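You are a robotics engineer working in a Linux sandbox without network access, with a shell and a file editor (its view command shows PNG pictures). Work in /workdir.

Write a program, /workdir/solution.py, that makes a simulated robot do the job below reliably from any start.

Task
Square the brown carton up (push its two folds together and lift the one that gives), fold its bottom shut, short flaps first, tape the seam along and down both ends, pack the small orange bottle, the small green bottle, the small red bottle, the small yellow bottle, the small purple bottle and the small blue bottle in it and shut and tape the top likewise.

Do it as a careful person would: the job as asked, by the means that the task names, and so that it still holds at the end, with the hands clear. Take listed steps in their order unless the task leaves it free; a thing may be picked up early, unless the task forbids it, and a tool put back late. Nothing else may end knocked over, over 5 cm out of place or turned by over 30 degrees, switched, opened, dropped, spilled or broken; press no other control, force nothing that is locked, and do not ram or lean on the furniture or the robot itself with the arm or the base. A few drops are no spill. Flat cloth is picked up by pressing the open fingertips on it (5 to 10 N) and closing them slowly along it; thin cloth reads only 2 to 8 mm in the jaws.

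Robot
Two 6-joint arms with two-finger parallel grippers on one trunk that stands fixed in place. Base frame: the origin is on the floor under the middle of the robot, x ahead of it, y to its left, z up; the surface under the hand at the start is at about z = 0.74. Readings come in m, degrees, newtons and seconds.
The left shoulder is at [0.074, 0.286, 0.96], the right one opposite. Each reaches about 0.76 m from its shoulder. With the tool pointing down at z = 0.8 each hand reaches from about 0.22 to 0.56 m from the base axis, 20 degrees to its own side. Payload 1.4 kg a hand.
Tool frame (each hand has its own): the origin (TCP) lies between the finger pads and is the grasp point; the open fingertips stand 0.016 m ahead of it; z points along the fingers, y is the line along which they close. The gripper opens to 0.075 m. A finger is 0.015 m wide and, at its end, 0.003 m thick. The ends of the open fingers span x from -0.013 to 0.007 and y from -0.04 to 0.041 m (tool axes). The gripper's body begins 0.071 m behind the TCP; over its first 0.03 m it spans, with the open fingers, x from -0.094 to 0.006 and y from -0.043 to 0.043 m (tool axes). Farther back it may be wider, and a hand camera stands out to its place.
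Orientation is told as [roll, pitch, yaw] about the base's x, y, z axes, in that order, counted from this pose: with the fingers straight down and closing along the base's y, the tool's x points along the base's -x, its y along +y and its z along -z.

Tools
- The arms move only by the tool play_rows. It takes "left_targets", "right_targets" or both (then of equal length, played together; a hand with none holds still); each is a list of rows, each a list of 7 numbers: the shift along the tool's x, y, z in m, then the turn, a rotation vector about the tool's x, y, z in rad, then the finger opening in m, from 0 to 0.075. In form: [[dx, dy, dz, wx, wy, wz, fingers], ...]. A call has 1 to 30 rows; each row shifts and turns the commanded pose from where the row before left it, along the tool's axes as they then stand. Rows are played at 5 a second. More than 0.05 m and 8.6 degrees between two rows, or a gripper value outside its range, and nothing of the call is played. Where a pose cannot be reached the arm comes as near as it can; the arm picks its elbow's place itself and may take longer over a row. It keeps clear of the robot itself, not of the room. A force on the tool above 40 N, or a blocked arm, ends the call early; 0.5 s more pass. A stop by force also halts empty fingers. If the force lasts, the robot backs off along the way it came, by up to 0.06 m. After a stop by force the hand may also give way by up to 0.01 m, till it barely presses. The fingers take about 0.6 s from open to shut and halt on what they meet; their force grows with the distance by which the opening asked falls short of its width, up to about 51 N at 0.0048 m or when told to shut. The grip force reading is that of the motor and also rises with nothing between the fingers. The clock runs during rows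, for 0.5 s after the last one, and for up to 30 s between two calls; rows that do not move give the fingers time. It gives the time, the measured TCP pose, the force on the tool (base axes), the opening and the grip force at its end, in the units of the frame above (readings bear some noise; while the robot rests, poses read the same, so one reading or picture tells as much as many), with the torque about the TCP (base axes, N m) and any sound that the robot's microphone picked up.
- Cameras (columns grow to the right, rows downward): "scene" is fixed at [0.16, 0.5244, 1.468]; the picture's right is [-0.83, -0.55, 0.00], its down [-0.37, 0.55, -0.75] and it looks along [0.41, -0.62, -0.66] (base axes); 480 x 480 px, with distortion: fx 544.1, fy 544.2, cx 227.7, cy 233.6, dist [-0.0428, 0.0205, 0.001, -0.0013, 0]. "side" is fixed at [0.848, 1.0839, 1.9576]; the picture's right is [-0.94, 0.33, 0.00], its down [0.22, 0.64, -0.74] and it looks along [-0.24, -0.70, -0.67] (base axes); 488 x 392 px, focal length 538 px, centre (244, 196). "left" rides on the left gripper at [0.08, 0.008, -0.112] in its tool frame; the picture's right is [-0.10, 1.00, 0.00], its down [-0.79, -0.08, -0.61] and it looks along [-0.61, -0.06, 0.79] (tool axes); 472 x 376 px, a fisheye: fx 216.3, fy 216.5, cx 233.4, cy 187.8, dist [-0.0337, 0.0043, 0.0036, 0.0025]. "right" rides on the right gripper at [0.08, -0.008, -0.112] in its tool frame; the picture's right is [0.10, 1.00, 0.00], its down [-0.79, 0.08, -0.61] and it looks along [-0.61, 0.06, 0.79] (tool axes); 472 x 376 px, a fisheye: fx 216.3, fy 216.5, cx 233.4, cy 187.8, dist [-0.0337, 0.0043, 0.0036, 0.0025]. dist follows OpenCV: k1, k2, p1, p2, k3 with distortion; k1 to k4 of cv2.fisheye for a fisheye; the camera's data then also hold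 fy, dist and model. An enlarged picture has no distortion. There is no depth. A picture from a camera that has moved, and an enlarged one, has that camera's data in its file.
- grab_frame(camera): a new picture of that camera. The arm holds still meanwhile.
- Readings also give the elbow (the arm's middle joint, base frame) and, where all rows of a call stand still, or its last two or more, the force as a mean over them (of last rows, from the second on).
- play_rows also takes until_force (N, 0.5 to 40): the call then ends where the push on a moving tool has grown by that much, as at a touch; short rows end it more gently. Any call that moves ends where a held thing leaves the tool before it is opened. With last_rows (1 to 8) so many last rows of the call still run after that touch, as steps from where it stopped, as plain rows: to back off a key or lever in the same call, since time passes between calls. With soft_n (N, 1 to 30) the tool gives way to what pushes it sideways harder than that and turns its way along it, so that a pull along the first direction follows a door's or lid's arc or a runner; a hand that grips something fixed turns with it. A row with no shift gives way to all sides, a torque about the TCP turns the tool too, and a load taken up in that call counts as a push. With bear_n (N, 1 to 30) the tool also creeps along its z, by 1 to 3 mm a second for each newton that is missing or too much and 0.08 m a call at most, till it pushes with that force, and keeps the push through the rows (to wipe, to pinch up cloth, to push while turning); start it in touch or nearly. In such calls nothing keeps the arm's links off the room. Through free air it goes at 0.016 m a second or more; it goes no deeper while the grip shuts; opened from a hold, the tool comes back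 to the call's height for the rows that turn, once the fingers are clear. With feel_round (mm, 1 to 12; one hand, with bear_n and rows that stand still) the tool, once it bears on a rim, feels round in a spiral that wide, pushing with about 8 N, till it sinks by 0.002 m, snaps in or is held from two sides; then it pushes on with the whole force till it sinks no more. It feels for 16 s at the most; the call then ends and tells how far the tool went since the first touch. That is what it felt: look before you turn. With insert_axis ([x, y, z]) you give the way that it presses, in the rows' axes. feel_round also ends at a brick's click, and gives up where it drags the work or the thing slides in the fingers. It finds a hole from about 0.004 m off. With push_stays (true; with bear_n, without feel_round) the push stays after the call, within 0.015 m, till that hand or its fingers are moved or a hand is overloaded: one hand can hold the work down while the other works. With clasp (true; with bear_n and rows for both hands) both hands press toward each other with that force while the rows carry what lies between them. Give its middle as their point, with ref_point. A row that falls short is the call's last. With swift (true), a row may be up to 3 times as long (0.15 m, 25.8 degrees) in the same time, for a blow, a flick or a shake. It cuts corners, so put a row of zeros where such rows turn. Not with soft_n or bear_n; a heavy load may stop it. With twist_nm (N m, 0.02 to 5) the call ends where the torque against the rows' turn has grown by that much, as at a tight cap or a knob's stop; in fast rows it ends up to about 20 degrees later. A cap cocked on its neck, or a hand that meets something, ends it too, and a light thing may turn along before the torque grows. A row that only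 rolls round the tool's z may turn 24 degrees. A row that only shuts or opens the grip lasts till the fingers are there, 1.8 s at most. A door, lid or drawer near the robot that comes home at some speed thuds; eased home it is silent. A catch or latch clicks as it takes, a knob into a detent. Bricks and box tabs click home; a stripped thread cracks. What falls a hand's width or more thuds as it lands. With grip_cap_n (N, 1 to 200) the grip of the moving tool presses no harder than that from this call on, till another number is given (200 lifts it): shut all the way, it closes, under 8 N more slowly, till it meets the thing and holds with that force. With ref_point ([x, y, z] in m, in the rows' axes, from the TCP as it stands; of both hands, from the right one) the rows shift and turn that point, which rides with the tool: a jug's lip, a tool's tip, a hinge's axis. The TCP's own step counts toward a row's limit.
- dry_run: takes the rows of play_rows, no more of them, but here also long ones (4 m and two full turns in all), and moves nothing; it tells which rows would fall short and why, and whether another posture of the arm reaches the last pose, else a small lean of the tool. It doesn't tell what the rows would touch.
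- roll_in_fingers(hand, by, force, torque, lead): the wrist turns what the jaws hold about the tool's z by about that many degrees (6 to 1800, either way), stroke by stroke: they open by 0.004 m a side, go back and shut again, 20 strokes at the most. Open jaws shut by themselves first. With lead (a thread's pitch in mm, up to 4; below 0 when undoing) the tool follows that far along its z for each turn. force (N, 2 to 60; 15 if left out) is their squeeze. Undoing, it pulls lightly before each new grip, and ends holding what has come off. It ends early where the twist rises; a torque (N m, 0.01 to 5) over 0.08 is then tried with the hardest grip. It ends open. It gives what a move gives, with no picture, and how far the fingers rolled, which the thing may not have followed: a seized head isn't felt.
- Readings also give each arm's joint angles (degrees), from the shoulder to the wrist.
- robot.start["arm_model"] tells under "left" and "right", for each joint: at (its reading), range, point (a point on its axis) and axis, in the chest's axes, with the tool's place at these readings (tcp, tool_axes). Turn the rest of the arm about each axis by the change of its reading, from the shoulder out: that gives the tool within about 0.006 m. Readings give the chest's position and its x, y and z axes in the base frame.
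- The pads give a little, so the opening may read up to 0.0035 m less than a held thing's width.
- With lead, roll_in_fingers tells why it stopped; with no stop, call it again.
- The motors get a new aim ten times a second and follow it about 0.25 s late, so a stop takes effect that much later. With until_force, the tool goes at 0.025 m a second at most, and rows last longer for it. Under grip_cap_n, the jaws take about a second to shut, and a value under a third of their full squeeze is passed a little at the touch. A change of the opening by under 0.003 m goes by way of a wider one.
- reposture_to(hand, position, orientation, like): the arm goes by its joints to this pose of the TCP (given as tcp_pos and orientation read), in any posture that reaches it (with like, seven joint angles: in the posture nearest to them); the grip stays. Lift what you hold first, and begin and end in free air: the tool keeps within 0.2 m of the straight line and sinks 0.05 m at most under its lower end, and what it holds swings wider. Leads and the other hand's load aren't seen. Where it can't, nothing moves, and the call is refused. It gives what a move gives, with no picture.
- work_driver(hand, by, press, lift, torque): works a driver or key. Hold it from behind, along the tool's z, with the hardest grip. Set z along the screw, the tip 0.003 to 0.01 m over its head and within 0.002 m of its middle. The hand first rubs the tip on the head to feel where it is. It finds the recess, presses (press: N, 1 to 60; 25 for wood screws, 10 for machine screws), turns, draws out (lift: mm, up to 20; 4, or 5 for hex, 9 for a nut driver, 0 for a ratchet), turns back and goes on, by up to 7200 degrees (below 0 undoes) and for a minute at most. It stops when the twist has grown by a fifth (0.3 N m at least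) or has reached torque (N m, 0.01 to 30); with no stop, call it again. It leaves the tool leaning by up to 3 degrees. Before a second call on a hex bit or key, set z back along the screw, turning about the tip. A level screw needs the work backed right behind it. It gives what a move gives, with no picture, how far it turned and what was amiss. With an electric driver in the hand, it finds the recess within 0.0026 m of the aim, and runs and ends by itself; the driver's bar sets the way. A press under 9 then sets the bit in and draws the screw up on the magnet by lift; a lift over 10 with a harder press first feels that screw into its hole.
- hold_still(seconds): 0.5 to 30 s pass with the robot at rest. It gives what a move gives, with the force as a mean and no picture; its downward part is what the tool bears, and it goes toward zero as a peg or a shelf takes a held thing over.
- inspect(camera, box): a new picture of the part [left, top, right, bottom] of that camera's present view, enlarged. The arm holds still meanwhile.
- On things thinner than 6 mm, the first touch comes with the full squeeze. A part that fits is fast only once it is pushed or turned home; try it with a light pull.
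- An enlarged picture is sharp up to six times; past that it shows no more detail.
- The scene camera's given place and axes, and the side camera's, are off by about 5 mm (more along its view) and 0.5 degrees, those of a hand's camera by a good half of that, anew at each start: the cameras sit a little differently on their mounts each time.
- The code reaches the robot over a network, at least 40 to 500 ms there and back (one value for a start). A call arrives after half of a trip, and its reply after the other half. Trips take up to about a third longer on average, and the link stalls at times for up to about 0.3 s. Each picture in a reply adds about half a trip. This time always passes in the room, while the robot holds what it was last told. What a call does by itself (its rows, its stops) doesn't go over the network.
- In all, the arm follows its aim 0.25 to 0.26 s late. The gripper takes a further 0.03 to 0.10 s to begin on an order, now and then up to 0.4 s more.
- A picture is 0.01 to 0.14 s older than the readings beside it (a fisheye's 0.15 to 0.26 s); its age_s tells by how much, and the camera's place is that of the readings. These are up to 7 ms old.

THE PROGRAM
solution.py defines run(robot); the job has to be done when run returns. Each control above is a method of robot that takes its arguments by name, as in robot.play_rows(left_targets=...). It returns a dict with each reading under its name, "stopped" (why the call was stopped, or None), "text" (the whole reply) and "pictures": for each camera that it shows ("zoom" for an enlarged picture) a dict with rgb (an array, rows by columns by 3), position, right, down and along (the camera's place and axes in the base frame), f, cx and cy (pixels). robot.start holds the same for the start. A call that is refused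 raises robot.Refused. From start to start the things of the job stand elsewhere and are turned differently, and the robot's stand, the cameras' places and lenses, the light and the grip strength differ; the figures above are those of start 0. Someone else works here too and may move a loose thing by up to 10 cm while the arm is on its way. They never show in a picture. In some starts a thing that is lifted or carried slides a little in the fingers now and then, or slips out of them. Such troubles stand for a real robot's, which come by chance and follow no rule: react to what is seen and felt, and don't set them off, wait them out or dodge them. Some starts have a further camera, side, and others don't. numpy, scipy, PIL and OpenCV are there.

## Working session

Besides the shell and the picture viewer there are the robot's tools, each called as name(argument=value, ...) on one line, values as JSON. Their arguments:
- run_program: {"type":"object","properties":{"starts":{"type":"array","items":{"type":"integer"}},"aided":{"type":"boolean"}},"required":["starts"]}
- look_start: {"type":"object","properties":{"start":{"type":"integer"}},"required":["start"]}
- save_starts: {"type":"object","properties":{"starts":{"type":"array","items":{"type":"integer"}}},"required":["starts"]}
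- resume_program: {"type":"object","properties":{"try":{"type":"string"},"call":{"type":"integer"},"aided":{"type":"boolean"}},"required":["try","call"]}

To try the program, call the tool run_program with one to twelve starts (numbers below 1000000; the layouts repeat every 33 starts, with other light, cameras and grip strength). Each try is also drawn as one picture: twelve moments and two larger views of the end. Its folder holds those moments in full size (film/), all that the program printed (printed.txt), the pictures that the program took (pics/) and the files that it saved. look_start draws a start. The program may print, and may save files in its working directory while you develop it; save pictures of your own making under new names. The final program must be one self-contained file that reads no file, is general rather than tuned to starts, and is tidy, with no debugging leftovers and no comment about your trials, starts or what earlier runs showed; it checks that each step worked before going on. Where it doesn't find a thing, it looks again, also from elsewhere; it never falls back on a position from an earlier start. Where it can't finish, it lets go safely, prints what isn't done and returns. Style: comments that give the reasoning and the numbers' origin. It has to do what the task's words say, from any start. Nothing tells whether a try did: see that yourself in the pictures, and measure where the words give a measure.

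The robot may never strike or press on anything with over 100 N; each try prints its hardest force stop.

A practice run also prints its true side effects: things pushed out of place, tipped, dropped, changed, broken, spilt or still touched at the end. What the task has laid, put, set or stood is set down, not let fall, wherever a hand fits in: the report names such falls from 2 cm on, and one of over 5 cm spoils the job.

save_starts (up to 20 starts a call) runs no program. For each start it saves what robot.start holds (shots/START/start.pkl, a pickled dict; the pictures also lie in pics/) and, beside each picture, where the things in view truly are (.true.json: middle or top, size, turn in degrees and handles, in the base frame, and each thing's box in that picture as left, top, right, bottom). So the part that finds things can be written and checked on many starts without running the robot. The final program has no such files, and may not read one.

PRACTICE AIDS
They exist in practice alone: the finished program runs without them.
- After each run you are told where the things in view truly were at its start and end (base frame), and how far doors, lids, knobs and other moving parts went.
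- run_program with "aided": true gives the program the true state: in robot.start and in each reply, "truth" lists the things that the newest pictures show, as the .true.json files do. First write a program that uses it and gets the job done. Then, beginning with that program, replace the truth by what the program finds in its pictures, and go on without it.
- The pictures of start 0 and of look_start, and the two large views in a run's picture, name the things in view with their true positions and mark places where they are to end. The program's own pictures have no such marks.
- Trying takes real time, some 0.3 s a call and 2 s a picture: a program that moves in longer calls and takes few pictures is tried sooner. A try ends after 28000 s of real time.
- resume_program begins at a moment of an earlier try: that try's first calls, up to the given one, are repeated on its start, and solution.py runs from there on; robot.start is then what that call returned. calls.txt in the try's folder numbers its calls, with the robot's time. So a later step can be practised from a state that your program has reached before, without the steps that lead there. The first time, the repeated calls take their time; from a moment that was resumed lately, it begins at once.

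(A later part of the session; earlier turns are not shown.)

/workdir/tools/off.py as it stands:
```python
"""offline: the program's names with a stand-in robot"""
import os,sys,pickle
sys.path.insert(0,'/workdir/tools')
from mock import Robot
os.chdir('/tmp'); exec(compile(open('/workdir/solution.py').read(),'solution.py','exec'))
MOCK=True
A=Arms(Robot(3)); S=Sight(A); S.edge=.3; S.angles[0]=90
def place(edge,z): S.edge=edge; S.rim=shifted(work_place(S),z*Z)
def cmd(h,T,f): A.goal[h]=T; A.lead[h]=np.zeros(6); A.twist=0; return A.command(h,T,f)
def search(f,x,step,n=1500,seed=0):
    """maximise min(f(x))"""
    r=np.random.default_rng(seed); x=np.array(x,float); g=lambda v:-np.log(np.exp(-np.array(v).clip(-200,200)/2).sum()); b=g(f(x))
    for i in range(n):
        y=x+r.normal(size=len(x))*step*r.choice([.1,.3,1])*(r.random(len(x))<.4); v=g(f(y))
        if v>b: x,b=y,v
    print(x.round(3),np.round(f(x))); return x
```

```bash
cd /workdir; tail -c 2200 src/job2.py; echo ------; cat src/devrun.py; echo -----; cat src/see.py
```

```text
def withdraw(A, hand):
    if 0.001 < A.width(hand) < 0.045:
        A.fingers(hand, 0.045)
    A.move(hand, shifted(backed(A.goal[hand], 0.03), 0.01 * Z), speed=0.06)


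def let_go(A, S):
    """Frees the hands after a failed step. What they still carry goes back to where it was taken from."""
    worked(Arms.ease_off, A, *HANDS)
    empty = [hand for hand in HANDS if not len(A.held[hand]) or A.width(hand) < 0.015]
    for hand in empty:
        A.carry(hand)
        worked(withdraw, A, hand)
    for hand, put in zip(HANDS, (put_gun, stand_bottle)):
        if hand not in empty:
            worked(put, A, S, *S.taken[hand])
    for hand in HANDS:
        if not len(A.held[hand]):
            worked(rest, A, hand)


def take_stock(A, S):
    """Looks how things stand after a failed step."""
    check(not any(len(A.held[hand]) for hand in HANDS), "a hand is not free")
    if not S.bottles and not S.packed:
        return
    # Let go, a folded flap springs back by nearly half, unless tape or a long flap keeps it down.
    held = S.angles
    sprung = np.r_[held[0], np.where(held[1:5] > 16, 0.62 * held[1:5] - 8, held[1:5]), held[5:]]
    guesses = [np.where(np.isin(np.arange(9), kept), held, sprung) for kept in ((), (NEAR, FAR), (NEAR, FAR, RIGHT), (NEAR, FAR, RIGHT, LEFT))]
    S.angles, S.maybe = guesses[int(held[RIGHT] > 55)], S.maybe + [(S.rim, angles) for angles in np.unique(guesses, axis=0)]
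    doubt = (2, 0, 0, 18, 0) if lies_flat(S) else np.r_[8, 6 + sprung[1:5].clip(0, 40) / 4]
    worked(lambda A: S.look("scene", shift=3, turn=12, angles=doubt), A)
    for hand in HANDS:
        overlook(A, S, hand, 0.2 * SIDE[hand])
    S.look(*CAMERAS, shift=2, turn=8, angles=doubt)
    find_gun(A, S)
    find_bottles(A, S)


STEPS = [("find the things", survey), ("square the carton up", square_up), ("shut and tape the bottom", shut), ("turn the carton over", turn_over),
         ("pack the bottles", pack), ("shut and tape the top", shut), ("put the tape gun back", return_gun)]


def achieved(step, A, S):
    for again in range(4):
        if (not again or worked(take_stock, A, S)) and worked(step, A, S):
            return True
        let_go(A, S)
    return False
------


def run(robot):
    robot, A, S, first = begin(robot)
    names = ['%d%s' % (i, s.__name__) for i, (_, s) in enumerate(STEPS)]
    try:
        for name, (_, step) in list(zip(names, STEPS))[int(''.join(c for c in first if c.isdigit())) if first else 0:STOP]:
            mark(A, name)
            if not achieved(step, A, S): print('GAVE UP'); return
            if 990 <= STARTNO < 1980: return topple(A, S)
        mark(A, '%dnext' % min(STOP, len(STEPS)))
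    except Exception as t:
        import traceback; print('CRASH', traceback.format_exc()); troubled(A)
def topple(A, S):
    """Practice for raise_bottle: lets bottles go, tilted, a little above the table."""
    r = np.random.default_rng(STARTNO)
    for colour in sorted(HUES, key=lambda c: reach('right', S.bottles[c]))[1:4]:
        mark(A, '0topple'); take_bottle(A, S, colour, dict.fromkeys((20, 30, 40), 0.02)); T = shifted(A.goal['right'], 0.04 * Z); free = A.freedom('right', 0.04)
        U = max((turned(T, T[:3, 3], rot(Z, r.uniform(0, 360)) @ X, 40) for _ in range(5)), key=lambda U: min(free(U).min(), 0.015))
        A.move('right', [T, U]); A.fingers('right', 0.06); A.carry('right'); A.robot.hold_still(seconds=2); rest(A, 'right')
        if not achieved(find_bottles, A, S): print('GAVE UP'); return
STOP = 99
-----


# The carton: half the inner length and width, the walls' height, the flaps' depth and the card's thickness.
LONG, WIDE, HIGH, FLAP, CARD = 0.08, 0.055, 0.125, 0.055, 0.0035
# The moments (N m) at which a flap's crease yields, from the push that folds it. Let go, a flap springs back by nearly half.
SHORT_CREASE, LONG_CREASE = 0.19, 0.27
# The upper flaps of the standing carton, by their place in Sight.angles, and the way that each one's wall faces.
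NEAR, FAR, RIGHT, LEFT = 1, 2, 3, 4
OUT = {NEAR: X, FAR: -X, RIGHT: Y, LEFT: -Y}


def panels(square=90.0, upper=(0, 0, 0, 0), lower=(0, 0, 0, 0)):
    """The carton's 12 panels as (pose, half sizes), seen from the middle of its upper rim.

    x runs along the seam. square is the angle between the walls; the flaps go in the order +x, -x, +y, -y.
    """
    across, out = vec(cosd(square), sind(square), 0), []
    for k, (middle, along) in enumerate(((LONG * X, across), (-LONG * X, -across), (WIDE * across, -X), (-WIDE * across, X))):
        half, drop = (WIDE, CARD) if k < 2 else (LONG, 0.0)
        wall = pose(middle - HIGH / 2 * Z, axes(Z, x=along))
        out.append((wall @ pose(-CARD / 2 * Y), vec(half, CARD / 2, HIGH / 2 - drop)))
        for s, fold in ((1, upper[k]), (-1, lower[k])):
            hinge = wall @ pose(s * (HIGH / 2 - drop) * Z, rot(X, -s * fold))
            out.append((hinge @ pose(vec(0, -CARD / 2, s * FLAP / 2)), vec(half - CARD, CARD / 2, FLAP / 2)))
    return out


def placed(T, solids):
    return [(T @ S, half) for S, half in solids]


def ramp(a, low, high):
    return np.clip((a - low) / (high - low), 0, 1)


def sample(image, q):
    q = (q - 0.5).astype(np.float32)
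    return cv2.remap(image, q[..., 0], q[..., 1], cv2.INTER_LINEAR)


def grid(xs, ys, zs):
    return np.stack(np.meshgrid(xs, ys, zs, indexing="ij"), -1).reshape(-1, 3)


def ring(radius, z=0.0, n=12):
    return np.array([(radius * cosd(a), radius * sind(a), z) for a in np.arange(n) * 360 / n])


def tinted(cam, hue, spread, least):
    """How surely each pixel has this hue, with at least so much colour."""
    return ramp(np.abs(wrap(cam["hue"] - hue)), spread + 8, spread) * ramp(cam["colour"], 0.6 * least, 1.4 * least)


def sorted_out(cam, casts):
    """Adds to a picture what its pixels show. Colours are log ratios to the grey table, which undoes cast and exposure."""
    r, g, b = np.log(cv2.GaussianBlur(cam["rgb"].astype(np.float32), (0, 0), 0.7) + 3).transpose(2, 0, 1)
    values = np.dstack([r - g, g - b, g])
    table = sample(values, project(cam, grid(np.arange(0.3, 0.62, 0.01), np.arange(-0.45, 0.45, 0.01), TABLE))[None])[0]
    grey = [v[(np.hypot(v[:, 0], v[:, 1] - 0.08) < 0.18) & (v[:, 2] > np.log(70))] for v in (table, values[::5, ::5].reshape(-1, 3))]
    # A camera's exposure changes, but its cast stays. So that is taken from the picture that has shown the most of the table.
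    *cast, exposure = np.median(grey[len(grey[0]) < 100], axis=0)
    casts.append((len(grey[0]), cast))
    red, yellow, light = (values - np.float32([*max(casts)[1], exposure])).transpose(2, 0, 1)
    cam = dict(cam, light=light, hue=atan2d(yellow, red), colour=np.hypot(red, yellow))
    dark = cv2.morphologyEx(np.uint8((light < -0.7) & (red + yellow < 0.2)), cv2.MORPH_OPEN, np.ones((5, 5)))
    return dict(cam, card=tinted(cam, 55, 12, 0.2) * ramp(light, -1.8, -1.5), tape=tinted(cam, 55, 12, 0.55), blue=tinted(cam, -140, 25, 0.3),
                clear=np.float32(1 - cv2.dilate(dark, np.ones((5, 5)), borderValue=1)))


def on_level(cam, pixel, z):
    """The point at height z that a pixel shows, or None if it is far off the table."""
    P = grid(np.arange(0, 1, 0.03), np.arange(-0.9, 0.9, 0.03), z)
    p = P[np.linalg.norm(project(cam, P) - pixel, axis=1).argmin()]
    for _ in range(3):
        q = project(cam, [p, p + 0.001 * X, p + 0.001 * Y])
        p = p + np.r_[0.001 * np.linalg.lstsq((q[1:] - q[0]).T, pixel - q[0], rcond=None)[0], 0].clip(-0.03, 0.03)
    return p if np.linalg.norm(project(cam, p) - pixel) < 1 else None


def match(cam, marks, low, high):
    """The level pose, with (x, y, yaw) between low and high, in which the marks (image, points, weight) score best."""
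    chance = np.random.default_rng(0)
    tried = chance.uniform(low, high, (12000, 3))
    for spread in (0.015, 0.01, 0.007, 0.004, 0.002, 0.001, 0.0):
        x, y, c, s = tried[:, :1], tried[:, 1:2], cosd(tried[:, 2:]), sind(tried[:, 2:])
        shares = [sample(cam[image], project(cam, np.stack([x + c * P[:, 0] - s * P[:, 1], y + s * P[:, 0] + c * P[:, 1], 0 * x + P[:, 2]], -1))).mean(1)
                  for image, P, _ in marks]
        score = np.array([weight for *_, weight in marks]) @ shares
        tried = np.repeat(tried[np.argsort(-score)[:150]], 12, axis=0)
        tried += chance.normal(size=tried.shape) * vec(1, 1, 800) * spread * (np.arange(len(tried)) % 12 > 0)[:, None]
    return pose(vec(*tried[0, :2], 0), rot(Z, tried[0, 2])), score.max()


def table_edge(cam):
    """The x of the table's near edge: the farthest line across the picture at which the plain grey ends."""
    xs, ys = np.arange(0.16, 0.47, 0.002), np.arange(-0.45, 0.55, 0.005)
    q = project(cam, grid(xs, ys, TABLE)).reshape(len(xs), len(ys), 2)
    light, colour, clear = (cv2.blur(sample(cam[k], q), (5, 1)) for k in ("light", "colour", "clear"))
    grey = (colour[8:] < 0.1) & (np.abs(light[8:]) < 0.4) & (np.minimum(clear[8:], clear[:-8]) > 0.9) & (colour[:-8] < 0.25)
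    step = ramp(np.abs(light[6:-2] - light[2:-6]) + np.abs(colour[6:-2] - colour[2:-6]), 0.04, 0.1)
    score = (step * grey).sum(1) / (grey.sum(1) + 15)
    return xs[4:-4][score > 0.75 * score.max()][-1] - 0.003


# The bottles: their height and radius, their black caps' height and radius, and the hues of what they hold, each with its spread.
TALL, ROUND, CAP_TALL, CAP_ROUND = 0.107, 0.021, 0.015, 0.016
CAP_LEVEL = TABLE + TALL - CAP_TALL / 2
HUES = {"orange": (67, 10), "green": (125, 12), "red": (2, 12), "yellow": (92, 5), "purple": (-72, 14), "blue": (-130, 19)}


def bottles_in(cam):
    """The upright bottles in a picture, as (cap's middle, its seeming size over the true one, share of each hue)."""
    dark = cv2.morphologyEx(np.uint8((cam["light"] < -1.0) & (cam["colour"] < 0.35)), cv2.MORPH_OPEN, np.ones((3, 3)))
    count, _, sizes, middles = cv2.connectedComponentsWithStats(cv2.morphologyEx(dark, cv2.MORPH_CLOSE, np.ones((3, 3))))
    shades, found = [tinted(cam, hue, spread, 0.3) + 0.5 * tinted(cam, hue, 2 * spread, 0.3) for hue, spread in HUES.values()], []
    for area, middle in zip(sizes[1:, 4], middles[1:] + 0.5):
        p = on_level(cam, middle, CAP_LEVEL) if area > 30 else None
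        if p is None:
            continue
        outline = project(cam, p + np.vstack([ring(CAP_ROUND, s * CAP_TALL / 2, 24) for s in (-1, 1)]))
        # Blur takes about a pixel off a cap. The lower the camera, the more its size has to tell its distance.
        size, eye = (np.sqrt(area) + 1.2) / np.sqrt(cv2.contourArea(cv2.convexHull(np.float32(outline)))), cam["position"]
        nearer = size ** ramp(eye[2] - p[2], 0.3, 0.03)
        p, size, outline = eye + (p - eye) / nearer, size / nearer, middle + (outline - middle) * size
        # A white label may hide most of the colour.
        below = project(cam, p + grid((-0.012, 0, 0.012), (-0.012, 0, 0.012), np.linspace(-0.09, -0.025, 9)))[None]
        shares = np.array([sample(shade, below).mean() for shade in shades])
        inside, around = (np.median(sample(cam["light"], (middle + k * (outline - middle))[None])) for k in (0.5, 1.5))
        if 0.85 < size < 1.2 and abs(p[2] - CAP_LEVEL) < 0.025 and shares.max() > 0.06 and around > inside + 0.45:
            found.append((p, size, shares))
    return found


def lying_in(cam, colour, low, high, others):
    """How plainly a fallen bottle shows outside of the solids in others, and its pose: on the table under its middle, x toward its cap."""
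    shown = np.ones_like(cam["light"])
    for solids in others:
        cv2.fillConvexPoly(shown, cv2.convexHull(np.int32(project(cam, edge_points(solids)).clip(-9999, 9999))), 0)
    cam = dict(cam, dark=shown * ramp(cam["light"], -0.7, -1.1) * ramp(cam["colour"], 0.45, 0.3), drink=shown * tinted(cam, *HUES[colour], 0.42))
    body = np.linspace(-0.048, 0.008, 8)
    marks = [("dark", grid((0.041, 0.046, 0.051), (-0.012, 0, 0.012), 0), 0.45), ("dark", ring(0.032) + 0.046 * X, -0.7),
             ("drink", grid(body, (-0.016, 0, 0.016), 0), 0.55), ("drink", np.vstack([grid(body, (-0.028, 0.028), 0), grid(-0.075, (-0.01, 0.01), 0)]), -0.6)]
    M, score = match(cam, [(image, P + (TABLE + ROUND) * Z, weight) for image, P, weight in marks], low, high)
    print("   lying", colour, M[:2, 3].round(3), round(yaw_of(M)), round(score, 2), TRUTH.get("small %s bottle" % colour, {}).get("centre"))  # DBG
    return score, shifted(M, TABLE * Z)


# The tape gun as it lies on its side, seen from its middle: x runs from the handle to the roller, z up.
GUN_HEIGHT, ROLL, ROLLER = 0.029, vec(0.037, 0.009, 0), vec(0.142, -0.051, 0)


def gun_in(cam):
    """The gun's pose in a picture, by its blue hub in the brown roll and its blue handle; None if it does not show."""
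    along = np.linspace(-0.151, -0.028, 8)
    marks = [("blue", ROLL + np.vstack([ring(0.033, 0.025), ring(0.015, 0.025, 6)]), 0.2),
             ("tape", ROLL + np.vstack([ring(0.043, 0.025), ring(0.051, 0.025), ring(0.051, 0.01)]), 0.45),
             ("blue", grid(along, (-0.026, -0.01), (-0.012, 0.012)), 0.45), ("blue", grid(along, (-0.04, 0.004), 0), -0.3)]
    marks = [(image, P + (TABLE + GUN_HEIGHT) * Z, weight) for image, P, weight in marks]
    G, score = match(cam, [(image, P - ROLL, weight) for image, P, weight in marks], (0.22, 0.05, -60), (0.8, 0.6, 120))
    return G @ pose((TABLE + GUN_HEIGHT) * Z - ROLL) if score > 0.6 else None


def roll_in(cam, G):
    """How far the tape roll is from where the gun's pose G has it, by the rims of its face (radii 0.038 and 0.055 m)."""
    best, warm = NONE, cam["colour"] * cosd(cam["hue"] - 45)
    for step in (0.006, 0.002, 0.0005):
        tried = best + step * grid(*np.tile(np.arange(-6, 7), (3, 1)))
        score = sum(side * inside * sample(warm, project(cam, apply(G, tried[:, None] + ROLL + ring(radius + side * step, 0.025, 36)))).mean(1)
                    for radius, inside in ((0.038, 1), (0.055, -1)) for side in (-1, 1))
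        best = tried[score.argmax()]
    return best


def first_hit(eye, P, solids):
    """For the rays from eye through P: how far they go, and which solid they meet."""
    rays = (P - eye) / np.linalg.norm(P - eye, axis=1, keepdims=True)
    depth = np.full((len(solids), len(P)), 9.0)
    for d, (T, half) in zip(depth, solids):
        ends = (np.array([-half, half])[:, None] - apply(inv(T), eye)) / (rays @ T[:3, :3] + 1e-12)
        near, far = ends.min(0).max(1), ends.max(0).min(1)
        d[(near < far) & (near > 0)] = near[(near < far) & (near > 0)]
    return depth.min(0), depth.argmin(0)


# Points along the edges of a panel's two faces, in shares of its half sizes, and the edges' directions.
EDGES = np.array([(s, face, end, 1, 0, 0) for s in np.linspace(-0.9, 0.9, 10) for face in (-1, 1) for end in (-1, 1)] +
                 [(end, face, s, 0, 0, 1) for s in np.linspace(-0.85, 0.85, 7) for face in (-1, 1) for end in (-1, 1)])


def edge_points(solids):
    return np.vstack([apply(T, EDGES[:, :3] * half) for T, half in solids])


def edge_offsets(cam, solids, reach):
    """Looks for the solids' edges in a picture: which points show, their normals, how far off they lie, how surely."""
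    P, eye = edge_points(solids), cam["position"]
    far = np.linalg.norm(P - eye, axis=1)
    aside = np.cross(P - eye, np.vstack([EDGES[:, 3:] @ T[:3, :3].T for T, _ in solids]))
    aside *= (1.5 * far / cam["f"] / (np.linalg.norm(aside, axis=1) + 1e-9))[:, None]
    (da, a), (db, b) = first_hit(eye, P - aside, solids), first_hit(eye, P + aside, solids)
    facing = np.array([T[:3, 1] for T, _ in solids])
    outline = (db > 8) * 1.0 - (da > 8)
    inner = (np.maximum(da, db) < 8) & (a != b) & ((np.abs(da - db) > 0.03) | (np.abs((facing[a] * facing[b]).sum(1)) < 0.8))
    shown = np.flatnonzero(((outline != 0) | inner & (reach < 3)) & (first_hit(eye, P, solids)[0] > far - 0.001))
    q, outline = project(cam, P[shown]), outline[shown, None]
    normal = project(cam, (P + aside)[shown]) - q
    normal /= np.linalg.norm(normal, axis=1, keepdims=True) + 1e-9
    steps = np.arange(-2.5 * reach, 2.5 * reach + 0.1, 0.5)

    def across(image, shift):
        return sample(cam[image], q[:, None] + (steps[:, None] + shift) * normal[:, None])

    edge = np.where(outline, ramp(outline * (across("card", -1.2) - across("card", 1.2)), 0.2, 0.8),
                    0.5 * ramp(np.abs(across("light", -1) - across("light", 1)), 0.08, 0.4))
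    edge = edge ** 2 * across("clear", 0) * np.exp(-0.5 * (steps / reach) ** 2)
    total = edge.sum(1)
    seen = (outline[:, 0] != 0) & (across("clear", 0).min(1) > 0.5)
    return shown, normal, edge @ steps / (total + 1e-9), total / (total + 0.7), seen


# The outline of an open finger as its camera sees it, in the tool's axes: up the back edge, round the tip, down the outer side.
FINGER = np.array([(-39.5, 37.5, -34.6), (-23, 37.5, -8.6), (-8, 37.5, 13.1), (5, 37.5, 15.4), (5, 40.2, 16.6), (5, 44, -5.6),
                   (5, 52.2, -27.6), (5, 62.5, -51.6)]) / 1000


def mount_error(cam, T):
    """How far a hand's camera is from its given place, in the axes of the tool T, by where it sees its own open fingers."""
    P, ahead = (np.array([a + (s + more) * (b - a) for line in (FINGER, FINGER[::-1] * (1, -1, 1)) for a, b in zip(line, line[1:])
                          for s in (0.2, 0.5, 0.8)]) for more in (0, 0.01))
    normal = (project(cam, apply(T, ahead)) - project(cam, apply(T, P)))[:, ::-1] * (1, -1)
    normal /= np.linalg.norm(normal, axis=1, keepdims=True)
    best = NONE
    for step, pixels in ((0.002, 2.5), (0.0007, 1.5), (0.00025, 1)):
        tried = best + step * grid(*np.outer((1, 1, 2), np.arange(-5, 6))) @ np.array([cam[k] for k in ("right", "down", "along")])
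        q = project(cam, apply(T, P) - tried[:, None])
        best = tried[np.tanh(2 * (sample(cam["light"], q + pixels * normal) - sample(cam["light"], q - pixels * normal))).mean(1).argmax()]
    return best @ T[:3, :3]


CAMERAS = ("scene",) + HANDS


def nudged(T, e):
    """T, shifted by e[:3] (cm) and turned about its own origin by e[3:] (degrees)."""
    return pose(T[:3, 3] + e[:3] / 100, Rotation.from_rotvec(np.radians(e[3:6])).as_matrix() @ T[:3, :3])


def bottle_solid(cap):
    return pose(vec(*cap[:2], TABLE + TALL / 2)), vec(ROUND, ROUND, TALL / 2)


def gun_solids(G):
    return placed(G, [(pose(vec(0.065, 0, 0)), vec(0.09, 0.063, GUN_HEIGHT)), (pose(vec(-0.09, -0.018, 0)), vec(0.064, 0.011, 0.016))])


# The rim of the flat carton's bottom end, seen from the middle of the wall that it lies on. Its layers gape by 2 degrees.
FLAT = pose(vec(WIDE, -HIGH / 2, 0.0055), rot(X, 90))


class Sight:
    """Keeps track of the things on the table, and of how far the three cameras are from where they are said to be."""

    def __init__(self, arms):
        self.arms, arms.things = arms, self.things
        self.edge, self.gun, self.gun_home = None, None, None
        self.bottles, self.fallen, self.moved, self.packed, self.taken = {}, {}, [], {}, {}
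        self.rim, self.angles, self.maybe = None, np.zeros(9), []
        self.scene_off, self.mounts, self.casts = np.zeros(6), {hand: [NONE] for hand in HANDS}, {name: [] for name in CAMERAS}
        self.doubt = np.diag(np.r_[np.full(6, 0.6), np.full(12, 1.5)] ** 2)

    def solids(self, change=np.zeros(15)):
        a = self.angles + change[6:]
        return placed(nudged(self.rim, change), panels(a[0], a[1:5], a[5:]))

    def things(self):
        """All that stands in an arm's way."""
        things = [bottle_solid(p) for p in self.bottles.values()] + [(shifted(M, ROUND * Z), vec(TALL / 2, ROUND, ROUND)) for M in self.fallen.values()]
        home = self.gun if self.gun_home is None else self.gun_home
        if self.edge is not None:
            # The instruction card leans back from 0.4 m behind the table's edge.
            things.append((pose(vec(self.edge + 0.45, 0, TABLE + 0.11), rot(Y, 20)), vec(0.01, 0.22, 0.125)))
        if home is not None:
            # The job's part of the table ends with the tape gun. Further left lie other things, such as folded shirts.
            things.append((pose(vec(self.edge + 0.33, home[1, 3] + 0.425, TABLE)), vec(0.3, 0.3, 0.05)))
        return things + ([] if self.gun is None else gun_solids(self.gun)) + ([] if self.rim is None else self.solids())

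    def corrected(self, name, cam, change=np.zeros(6)):
        if name in HANDS:
            q = ik(name, self.arms.read(name))
            M = fk(name, q + change) @ inv(fk(name, q - self.arms.off[name]))
        else:
            M = nudged(pose(cam["position"]), self.scene_off + change) @ pose(-np.asarray(cam["position"]))
        return dict(cam, position=apply(M, cam["position"]), **{k: M[:3, :3] @ cam[k] for k in ("right", "down", "along")})

    def picture(self, name):
        """A new picture, in which what the arms hide is marked as not clear."""
        cam = sorted_out(self.arms.robot.grab_frame(camera=name)["pictures"][name], self.casts[name])
        if name in HANDS:
            T, errors = self.arms.reading(name), self.mounts[name]
            if len(errors) < 7 and self.arms.width(name) > OPEN - 0.0006:
                errors += [mount_error(cam, T)] * 2
            cam["position"] = cam["position"] + T[:3, :3] @ np.median(errors, axis=0)
        for hand in set(HANDS) - {name}:
            for p, r in zip(*body(hand, self.arms.read(hand))):
                depth = (p - cam["position"]) @ cam["along"]
                if r > 0.035 and depth > 0.08:
                    cv2.circle(cam["clear"], project(cam, p).clip(-9999, 9999).astype(int), int(0.036 * cam["f"] / np.linalg.norm(p - cam["position"])), 0, -1)
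        return cam

    def view(self, name):
        return self.corrected(name, self.picture(name))

    def seat(self):
        low = min(T[2, 3] - np.abs(T[2, :3]) @ half for T, half in self.solids())
        self.rim = shifted(self.rim, (TABLE - low) * Z)

    def find(self, cam):
        """Moves the carton, in its present shape, to where it best covers the card in a picture."""
        P = edge_points(self.solids())[::7]
        middle = (P.min(0) + P.max(0)) / 2
        marks = [("card", middle * Z + size * (P - middle), weight) for size, weight in ((0.93, 1), (1.2, -0.5))]
        self.rim = match(cam, marks, (self.edge, -0.3, -90), (self.edge + 0.38, 0.4, 90))[0] @ shifted(self.rim, -level(middle))

    def fit(self, views, prior):
        """Fits the carton's edges and the cameras' errors to pictures: the share of its outline found, the changes, their weights."""
        x = np.zeros(33)
        for reach in (14, 10, 7, 5, 3.5, 2.5, 1.8, 1.3):
            solids = self.solids(x[:15])
            P = edge_points(solids)
            moved = [edge_points(self.solids(x[:15] + 0.05 * k)) for k in np.eye(15)]
            H, g, counts = prior.copy(), -prior @ x, []
            for name, view in views.items():
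                own = slice(15 + 6 * CAMERAS.index(name), 21 + 6 * CAMERAS.index(name))
                cam = self.corrected(name, view, x[own])
                i, normal, offset, weight, seen = edge_offsets(cam, solids, reach)
                q, J = project(cam, P[i]), np.zeros((33, len(i)))
                J[:15] = [((project(cam, M[i]) - q) * normal).sum(1) / 0.05 for M in moved]
                J[own] = [((project(self.corrected(name, view, x[own] + 0.05 * k), P[i]) - q) * normal).sum(1) / 0.05 for k in np.eye(6)]
                counts.append(((weight[seen] > 0.4).sum(), seen.sum() + 5))
                weight = weight / (1 + reach) ** 2
                H, g = H + J * weight @ J.T, g + J * weight @ offset
            x = x + np.linalg.solve(H, g)
        found, expected = np.transpose(counts)
        return (found.sum() / expected.sum() + max(found / expected)) / 2, x, H, self.rim, self.angles

    def look(self, *names, shift=1.5, turn=6.0, angles=(4, 4, 4, 4, 4), lift=0.0):
        """Fits the carton to new pictures. The numbers say how far it may be from the last estimate (cm, degrees)."""
        if not lift:
            self.seat()
        if MOCK and self.rim is not None and (self.gun is not None or self.bottles or self.packed): self.arms.robot.n += len(names); return {}  # DBG
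        views = {n: self.picture(n) for n in names}
        prior = np.diag(np.r_[shift, shift, lift, 5 * lift, 5 * lift, turn, angles, np.zeros(22)] ** 2 + 1e-6)
        # An arm's error changes with its posture and with the play in its joints.
        drift = np.r_[np.zeros(6), np.tile(vec(0.3, 0.3, 0.3, 0.8, 0.8, 0.8), 2)] * np.repeat([n in names for n in CAMERAS], 6)
        prior[15:, 15:] = self.doubt + np.diag(drift ** 2)
        prior, guesses, best = np.linalg.inv(prior), [(self.rim, self.angles)] + self.maybe, (-1,)
        # If little of its outline is where it should be, the carton is searched for all over the table.
        for name in (None, *names):
            for self.rim, self.angles in guesses if best[0] < 0.6 else ():
                if name:
                    self.find(self.corrected(name, views[name]))
                other = self.fit(views, prior)
                if best[0] > 0: print("   refind", name, round(best[0], 2), round(other[0], 2))  # DBG
                best = other if other[0] > best[0] + (0.1 if name else 0.03) else best
        share, x, H, self.rim, self.angles = best
        if share < 0.3:
            report(self, views, share)  # DBG
            raise Trouble("the carton is not to be seen as it should be")
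        self.rim, self.angles, self.maybe = nudged(self.rim, x), self.angles + x[6:15], []
        self.scene_off, self.doubt = self.scene_off + x[15:21], np.linalg.inv(H)[15:, 15:]
        for h, change in zip(HANDS, x[21:].reshape(2, 6)):
            self.arms.correct(h, self.arms.off[h] + change)
        report(self, views, share)  # DBG
        return {name: self.corrected(name, view) for name, view in views.items()}
```

```bash
cd /workdir; cat tools/redo.py; cat tools/o; ls runs | tail -40; grep -n 'held\|Trouble\|^==' runs/056_start17/out.txt | cut -c1-200; grep -n 'held\|Trouble\|^==' runs/058_start24/out.txt | cut -c1-200
```

```text
"""offline: restore(run,start,n) sets A,S to the state at call n; pics(...) feeds saved pictures"""
exec(open('/workdir/tools/off.py').read()); MOCK=False
import glob
from an import log
from cam import load
class Fake:
    def __init__(s): s.n=0; s.q={}
    def grab_frame(s,camera): return {'pictures':{camera:load(s.q[camera])}}
def restore(run,start,n):
    global L,D,PICS
    D='/workdir/runs/%03d_start%d'%(run,start); L=log(D)
    P=[p for p in sorted(glob.glob(D+'/pics/*.png'),key=lambda p:int(os.path.basename(p).split('_')[0])) if '/000_' not in p]
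    G=[l for l in L if l['name'] in ('grab_frame','inspect')]; P=P[len(P)-len(G):]
    PICS={l['n']:p for l,p in zip(G,P)}
    l=[l for l in L if l['n']==n][0]; vars(A).update(l['arms']); vars(S).update(l['sight']); TRUTH.clear(); TRUTH.update(l['truth'])
    A.last=[k for k in L if k['n']<=n and 'left_tcp_pos' in k['reply']][-1]['reply']; A.robot=Fake(); A.robot.n=n
def pics(*ns):
    A.robot.q={PICS[n].split('_')[-1][:-4]:PICS[n] for n in ns}; return list(A.robot.q)
def casts():
    for k in sorted(PICS)[:25]:
        n=PICS[k].split('_')[-1][:-4]
        if n in CAMERAS: sorted_out(load(PICS[k]),S.casts[n])
#!/bin/bash
# o run start [from-pattern] : out.txt, compact
sed -n "/${3:-.}/,\$p" /workdir/runs/$(printf %03d $1)_start$2/out.txt | sed -E 's/ -0( |\)|;)/ 0\1/g; s/ -0( |\)|;)/ 0\1/g; s/ 0 0 0 0 err/ err/; s/([ (\[-])0\./\1./g; s/, / /g; s/  +/ /g; s/ w0\.0//g' | cut -c1-${4:-200}
054_start10
054_start26
054_start3
054_start7
055_start26
055_start3
055_start5
055_start7
056_start1
056_start12
056_start17
056_start22
056_start4
056_start5
056_start7
056_start9
057_start1001
057_start1003
057_start1004
057_start1005
057_start1006
057_start1008
057_start1014
057_start1015
057_start1017
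057_start1020
057_start994
057_start996
058_start11
058_start13
058_start14
058_start18
058_start21
058_start24
058_start25
058_start27
058_start30
058_start31
058_start4
058_start6
1:== 0survey @1 t=1
7:== 1square_up @15 t=28
42:== 1raised @130 t=214
56:== 2shut @169 t=315
121:held #318 | l e(1 0 2; 0 -0 -0) F(-0.3 0.4 -0.8) w0.0 | r e(1 -3 1; -1 -1 1) F(1.0 -0.5 14.0) w74.1 | C [0.41, 0.058, 0.858] y-154 t90 bB87 W88 fB90 lB90 rB90
173:== 3turn_over @388 t=652
187:== 4pack @434 t=726
275:== 5shut @612 t=1025
334:held #741 | l e(0 2 -2; 1 0 -0) F(0.5 -0.2 -1.9) w0.0 | r e(2 -4 2; -1 -1 1) F(0.3 -3.1 18.0) w73.4 | C [0.42, 0.066, 0.804] y18 t90 bT87 W88 fT90 lT90 rB90 rT90
376:Trouble: the strip of tape is broken or too short.
408:held #904 | l e(1 2 -2; 0 0 -0) F(-0.6 0.0 -1.1) w0.0 | r e(-1 -5 1; -1 -0 0) F(1.4 -3.0 19.0) w73.4 | C [0.418, 0.06, 0.804] y24 t90 bB90 bT90 W88 fB90 fT90 lT90 rT90
463:== 6return_gun @980 t=1586
467:== 7next @999 t=1625
1:== 0survey @1 t=1
16:== 1square_up @26 t=47
51:== 1raised @136 t=244
65:== 2shut @175 t=354
130:held #335 | l e(-0 2 -2; 0 -0 0) F(0.3 0.4 -2.3) w0.0 | r e(1 -3 -1; -1 -1 1) F(1.4 -0.9 15.3) w73.7 | C [0.383, 0.061, 0.858] y-153 t90 bB88 W89 fB90 lB90 rB90
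135:Trouble: the long flaps do not stay down under the right hand.
167:held #419 | l e(-1 2 0; -0 0 0) F(-0.4 0.2 -1.8) w0.0 | r e(-2 -4 -3; -1 -0 0) F(1.9 -1.1 15.7) w74.1 | C [0.377, 0.064, 0.858] y-150 t90 bB88 W89 fB90 lB90 rB90
228:== 3turn_over @504 t=892
242:== 4pack @553 t=981
331:== 5shut @732 t=1317
392:held #873 | l e(-1 1 1; 0 -0 -1) F(-0.6 0.2 -1.9) w0.0 | r e(-2 -5 -0; -2 0 0) F(0.8 -2.7 18.5) w74.5 | C [0.391, 0.071, 0.804] y23 t90 bT89 W89 fT90 lT90 rB90 rT90
452:== 6return_gun @961 t=1676
456:== 7next @982 t=1727
```

```bash
cd /workdir; cat src/dbg.py
```

```text
# ---- practice helpers ----
import pickle, time
np.set_printoptions(precision=4, suppress=True, linewidth=200)
TRUTH = {}
def truth(r):
    for t in r.get('truth', []): TRUTH.pop(t['name'], None); TRUTH[t['name']] = t
    return {t['name']: t for t in r.get('truth', [])}
def zoom(robot, cam, P, half=0.15):
    c = robot.start['pictures'].get(cam) if cam in ('scene', 'side') else None
    if c is None:
        c = CAMS.get(cam) if cam in ('scene', 'side') else None
    if c is None:
        c = CAMS[cam] = robot.grab_frame(camera=cam)['pictures'][cam]
    q = project(c, P); h = c['f'] * half / np.linalg.norm(np.asarray(P) - c['position'])
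    H, W = c['rgb'].shape[:2]
    q = np.clip(q, h, [W - h, H - h])
    r = robot.inspect(camera=cam, box=[int(max(q[0] - h, 0)), int(max(q[1] - h, 0)), int(min(q[0] + h, W)), int(min(q[1] + h, H))])
    return r
CAMS = {}
def state(A, tag='', hands=HANDS, r=None):
    t = TRUTH
    s = '%s #%d' % (tag, A.robot.n)
    for h in hands:
        e = -A.miss(h) * 1000
        w = np.degrees(rotvec(A.read(h)[:3, :3] @ A.goal[h][:3, :3].T))
        s += ' | %s e(%.0f %.0f %.0f; %.0f %.0f %.0f) F(%.1f %.1f %.1f) w%.1f' % (h[0], *e, *w, *A.force(h), A.width(h) * 1000)
    c = truth(A.last).get('brown carton')
    if c: s += ' | C %s y%.0f t%.0f' % (c['centre'], c.get('yaw', 999), c.get('tilt', 999))
    for n, v in sorted(truth(A.last).items()):
        if 'wall' in n and ' W' not in s: s += ' W%.0f' % (180 - v['now'] if 'back' in n else v['now'])
        if 'flap' in n and abs(v['now']) > 2: s += ' %s%.0f' % (''.join(w[0] for w in n.split()[2:]).replace('bf', 'B').replace('tf', 'T'), v['now'])
    g = t.get('blue tape gun')
    if g and abs(g['centre'][2] - 0.769) > 0.001: s += ' | G %s y%.0f t%.0f' % (g['centre'], g['yaw'], g['tilt'])
    for l in A.last['text'].split('\n'):
        if not l.startswith(('left_', 'right_', 'chest', 'time_s', 'stop', 'left hand out', 'right hand out')) and 'joints allow' not in l: s += '\n      > ' + l
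    print(s)
import os
RUNNO = int(os.path.basename(os.getcwd()).split('_')[0]) if '/runs/' in os.getcwd() else 0
STARTNO = int(os.getcwd().split('start')[-1].split('_')[0]) if RUNNO else 0
VAR = STARTNO // 33 % 4
class Logged:
    def __init__(s, robot):
        s.r = robot; s.start = robot.start; s.Refused = robot.Refused; s.f = open('log.pkl', 'wb'); s.A = s.S = None; s.n = 0; s.stage = None
    def __getattr__(s, name):
        def call(**k):
            r = getattr(s.r, name)(**k); s.n += 1
            truth(r)
            pickle.dump(dict(name=name, args=k, n=s.n, wall=time.time(), stage=s.stage, reply={a: b for a, b in r.items() if a != 'pictures'}, arms=s.A and {k: v for k, v in vars(s.A).items() if k not in ('robot', 'last', 'things')}, truth=TRUTH, sight=s.S and {k: v for k, v in vars(s.S).items() if k not in ('arms', 'views')}), s.f); s.f.flush()
            return r
        return call
def begin(robot):
    import json, glob
    for f in glob.glob('/workdir/shots/%d/pics/*.true.json' % (STARTNO % 33)): truth({'truth': json.load(open(f))['things']})
    robot = Logged(robot); truth(robot.start); robot.A = Arms(robot); robot.S = Sight(robot.A); first = None
    if robot.start['time_s'] > 0:
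        for p in sorted(glob.glob('/workdir/runs/*_start%d/marks.pkl' % STARTNO)):
            for l in pickle.load(open(p, 'rb')):
                if abs(l['time'] - robot.start['time_s']) < 2.5 and np.abs(np.subtract(l['pos'], robot.start['left_tcp_pos'] + robot.start['right_tcp_pos'])).max() < 0.004:
                    vars(robot.A).update(l['arms']); TRUTH.update(l['truth']); vars(robot.S).update(l['sight']); robot.A.heard = ''; robot.S.packed = robot.S.packed if isinstance(robot.S.packed, dict) else dict.fromkeys(robot.S.packed, NONE); robot.n = l['n']; first = l['stage']
        for p in sorted(glob.glob('/workdir/runs/*_start%d/marks.pkl' % STARTNO))[::-1] if not first else ():
            f = open(p.replace('marks', 'log'), 'rb')
            while not first:
                try: l = pickle.load(f)
                except Exception: break
                r = l['reply']
                if 'left_tcp_pos' in r and abs(r['time_s'] - robot.start['time_s']) < 2.5 and np.abs(np.subtract(r['left_tcp_pos'] + r['right_tcp_pos'], robot.start['left_tcp_pos'] + robot.start['right_tcp_pos'])).max() < 0.004:
                    vars(robot.A).update(l['arms']); TRUTH.update(l['truth']); vars(robot.S).update(l['sight']); robot.n = l['n']; robot.A.rebase(*HANDS)
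                    first = [m for m in pickle.load(open(p, 'rb')) if m['n'] <= l['n']][-1]['stage'] + '!'
        assert first, 'no mark'
        robot.A.rests = rests(np.asarray(robot.S.picture('scene')['position']))
        if '!' in first: let_go(robot.A, robot.S); worked(take_stock, robot.A, robot.S)
    return robot, robot.A, robot.S, first
MARKS = []
def mark(A, stage):
    import copy
    r = A.robot; A.last = r.hold_still(seconds=0.5)
    MARKS.append(copy.deepcopy(dict(n=r.n, stage=stage, time=A.last['time_s'], pos=list(A.last['left_tcp_pos']) + list(A.last['right_tcp_pos']), truth=TRUTH,
        arms={k: v for k, v in vars(A).items() if k not in ('robot', 'last', 'things')}, sight={k: v for k, v in vars(r.S).items() if k != 'arms'})))
    pickle.dump(MARKS, open('marks.pkl', 'wb')); print('== %s @%d t=%.0f' % (stage, r.n, A.last['time_s']))
def spotted(S, name, cam, seen):
    print('  spot#%d %s' % (S.arms.robot.n, name), *['%s(%.0f %.0f; %.2f)' % (c[0], *(p - TRUTH['small %s bottle' % c]['centre'])[:2] * 1000, s) for c, (p, s) in seen.items() if 'small %s bottle' % c in TRUTH])
import sys, builtins
_out = open('out.txt', 'w') if RUNNO else sys.stdout
def print(*a, **k): builtins.print(*a, **k, file=_out, flush=True)
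MOCK = False

def skew(): return ([90] + [180 - v['now'] if 'back' in n else v['now'] for n, v in TRUTH.items() if 'wall' in n])[-1]
def rim():
    c = TRUTH['brown carton']; R = rot(Z, c['yaw']); w = skew()
    return pose(c['centre'] + R @ vec(0.055 * cosd(w), 0.0018 + 0.055 * sind(w), 0.0625), R)
def report(S, cams, good):
    W = S.solids(); c = TRUTH.get('brown carton', dict(centre=NONE, yaw=0)); T = min((W[6][0], W[9][0]), key=lambda T: np.linalg.norm(T[:3, 3] - c['centre']))
    print('  look#%d %s q%s K(%.3f %.3f %.3f; %.0f) %s err(%.0f %.0f %.0f; %.0f)' % (S.arms.robot.n, ''.join(n[0] for n in cams), np.round(good, 2), *S.rim[:3, 3], atan2d(S.rim[1, 0], S.rim[0, 0]), ' '.join('%.0f' % a for a in S.angles), *(T[:3, 3] - c['centre']) * 1000, wrap(2 * (atan2d(T[1, 0], T[0, 0]) - c['yaw'])) / 2),
          *[S.arms.off[n].round(1) for n in cams if n in HANDS])
    s = np.linspace(-1, 1, 9); o = np.ones(9); P = np.vstack([np.c_[s, -o, o], np.c_[o, -o, -s], np.c_[-s, -o, -o], np.c_[-o, -o, s]])
    for n, cam in cams.items():
        cam = S.corrected(n, cam); im = cam['rgb'][:, :, ::-1].copy()
        for T, h in W: cv2.polylines(im, [((project(cam, apply(T, P * h)) - .5) * 16).astype(np.int32)], True, (0, 255, 0), 1, cv2.LINE_AA, 4)
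        cv2.imwrite('L%03d_%s.png' % (S.arms.robot.n, n), cv2.addWeighted(im, 0.45, cam['rgb'][:, :, ::-1].copy(), 0.55, 0))
def viewpoint(A, hand, P, normal, n=1500):
    rng = np.random.default_rng(1); free = A.freedom(hand, 0.075); best = (-9, ik(hand, A.goal[hand]))
    for i in range(n):
        q = np.clip(best[1] + rng.normal(size=6) * rng.choice([5, 15, 40]), *LIMITS.T); T = fk(hand, q); d = apply(T, vec(0.08, 0, -0.112)) - P
        v = -unit(d) @ T[:3, :3]
        s = min(unit(d) @ normal, 0.75) + 3 * min(v @ vec(-0.2, 0, 0.98) - 0.85, 0) - 2 * abs(np.linalg.norm(d) - 0.2)
        if s > best[0] and free(T).min() > 0.03: best = s, q
    return fk(hand, best[1])
def folded(S, flap, end):
    if MOCK: return
    which = 'top' if S.packed else 'bottom'
    a = sorted(v['now'] for n, v in TRUTH.items() if which + ' flap' in n and (('left' in n or 'right' in n) == (flap < 3)))
    if 'truth' in S.arms.last and a[flap % 2] < end - 22: raise Trouble('TRUE flap %d at %s' % (flap, a))
def stowed(S):
    print('   packed', *['%s(%.0f %.0f %.0f; t%.0f)' % (n.split()[1][0], *apply(inv(S.rim), v['centre']) * 1000, v.get('tilt', 0)) for n, v in TRUTH.items() if 'bottle' in n and np.abs(apply(inv(S.rim), v['centre'])[:2]).max() < 0.08])
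def troubled(A):
    state(A, 'end')
    if not MOCK: zoom(A.robot, 'scene', vec(0.42, 0.03, 0.82), 0.22); A.robot.grab_frame(camera='left'); A.robot.grab_frame(camera='right')
```

```bash
cd /workdir; ls runs/058_start24/L33* runs/058_start24/L34* runs/058_start24/L42* runs/058_start24/L43* runs/058_start24/L87* runs/058_start24/L88* 2>/dev/null; sed -n 126,140p runs/058_start24/out.txt | cut -c1-220; cat tools/mont.py | head -20
```

```text
runs/058_start24/L331_right.png
runs/058_start24/L337_left.png
runs/058_start24/L337_scene.png
runs/058_start24/L421_left.png
runs/058_start24/L421_scene.png
runs/058_start24/L434_right.png
runs/058_start24/L434_scene.png
runs/058_start24/L875_left.png
runs/058_start24/L875_scene.png
runs/058_start24/L886_right.png
runs/058_start24/L886_scene.png
fold 72 80 [-60.  30.] #328 | l e(1 5 2; 2 -1 1) F(-0.7 1.6 9.4) w0.0 | r e(1 -4 -9; -2 -1 0) F(0.5 -0.6 4.3) w73.7 | C [0.384, 0.059, 0.858] y-153 t90 bB83 W89 fB90 lB90 rB90
  look#331 r q0.87 K(0.407 0.011 0.920; -154) 89 90 90 87 91 0 0 -0 0 err(-1 3 -1; -1) [-1.  -0.2 -0.1  0.6 -1.6 -0.5]
fold 93 84 [-61.  29.] #331 | l e(1 5 2; 2 -1 1) F(-1.9 2.8 11.0) w0.0 | r e(2 -4 0; -1 -1 1) F(0.7 -2.0 11.2) w73.7 | C [0.384, 0.06, 0.858] y-153 t90 bB87 W89 fB90 lB90 rB90
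   parted 335 [2. 0.] [-8.  2.]
held #335 | l e(-0 2 -2; 0 -0 0) F(0.3 0.4 -2.3) w0.0 | r e(1 -3 -1; -1 -1 1) F(1.4 -0.9 15.3) w73.7 | C [0.383, 0.061, 0.858] y-153 t90 bB88 W89 fB90 lB90 rB90
   refind None 0.8 0.8
   refind None 0.8 0.81
   refind None 0.8 0.87
  look#337 sl q0.87 K(0.411 0.012 0.920; -153) 89 90 90 61 57 0 0 -0 0 err(2 2 -1; 0) [-1.2  0.  -0.2  2.1  0.   3.2]
Trouble: the long flaps do not stay down under the right hand.
end #337 | l e(-0 2 -2; 0 -0 0) F(0.3 0.4 -2.3) w0.0 | r e(1 -3 -1; -1 -1 1) F(1.4 -0.9 15.3) w73.7 | C [0.383, 0.061, 0.858] y-153 t90 bB88 W89 fB90 lB90 rB90
   refind None 0.88 0.88
   refind None 0.88 0.88
   refind None 0.88 0.88
   refind None 0.88 0.87
#!/usr/bin/env python3
# usage: mont.py out cols width files...
import sys,cv2,numpy as np,os
out,cols,w=sys.argv[1],int(sys.argv[2]),int(sys.argv[3])
ims=[]
for f in sys.argv[4:]:
    im=cv2.imread(f)
    if im is None: continue
    im=cv2.resize(im,(w,int(im.shape[0]*w/im.shape[1])),interpolation=cv2.INTER_CUBIC if w>im.shape[1] else cv2.INTER_AREA)
    lab=os.path.basename(f)[:-4]
    cv2.putText(im,lab,(4,14),0,0.5,(0,0,0),3);cv2.putText(im,lab,(4,14),0,0.5,(0,255,255),1); ims.append(im)
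h=max(i.shape[0] for i in ims)
ims=[np.pad(i,((0,h-i.shape[0]),(0,0),(0,0))) for i in ims]
while len(ims)%cols: ims.append(ims[0]*0)
cv2.imwrite(out,np.vstack([np.hstack(ims[i:i+cols]) for i in range(0,len(ims),cols)]))
```

```bash
cd /workdir; d=runs/058_start24; ls $d/L32*; python3 tools/mont.py v/a.png 3 470 $d/L337_left.png $d/L337_scene.png $d/L331_right.png $d/L434_right.png $d/L886_right.png $(ls $d/L32*right.png | head -1)
```

```text
runs/058_start24/L328_right.png
```

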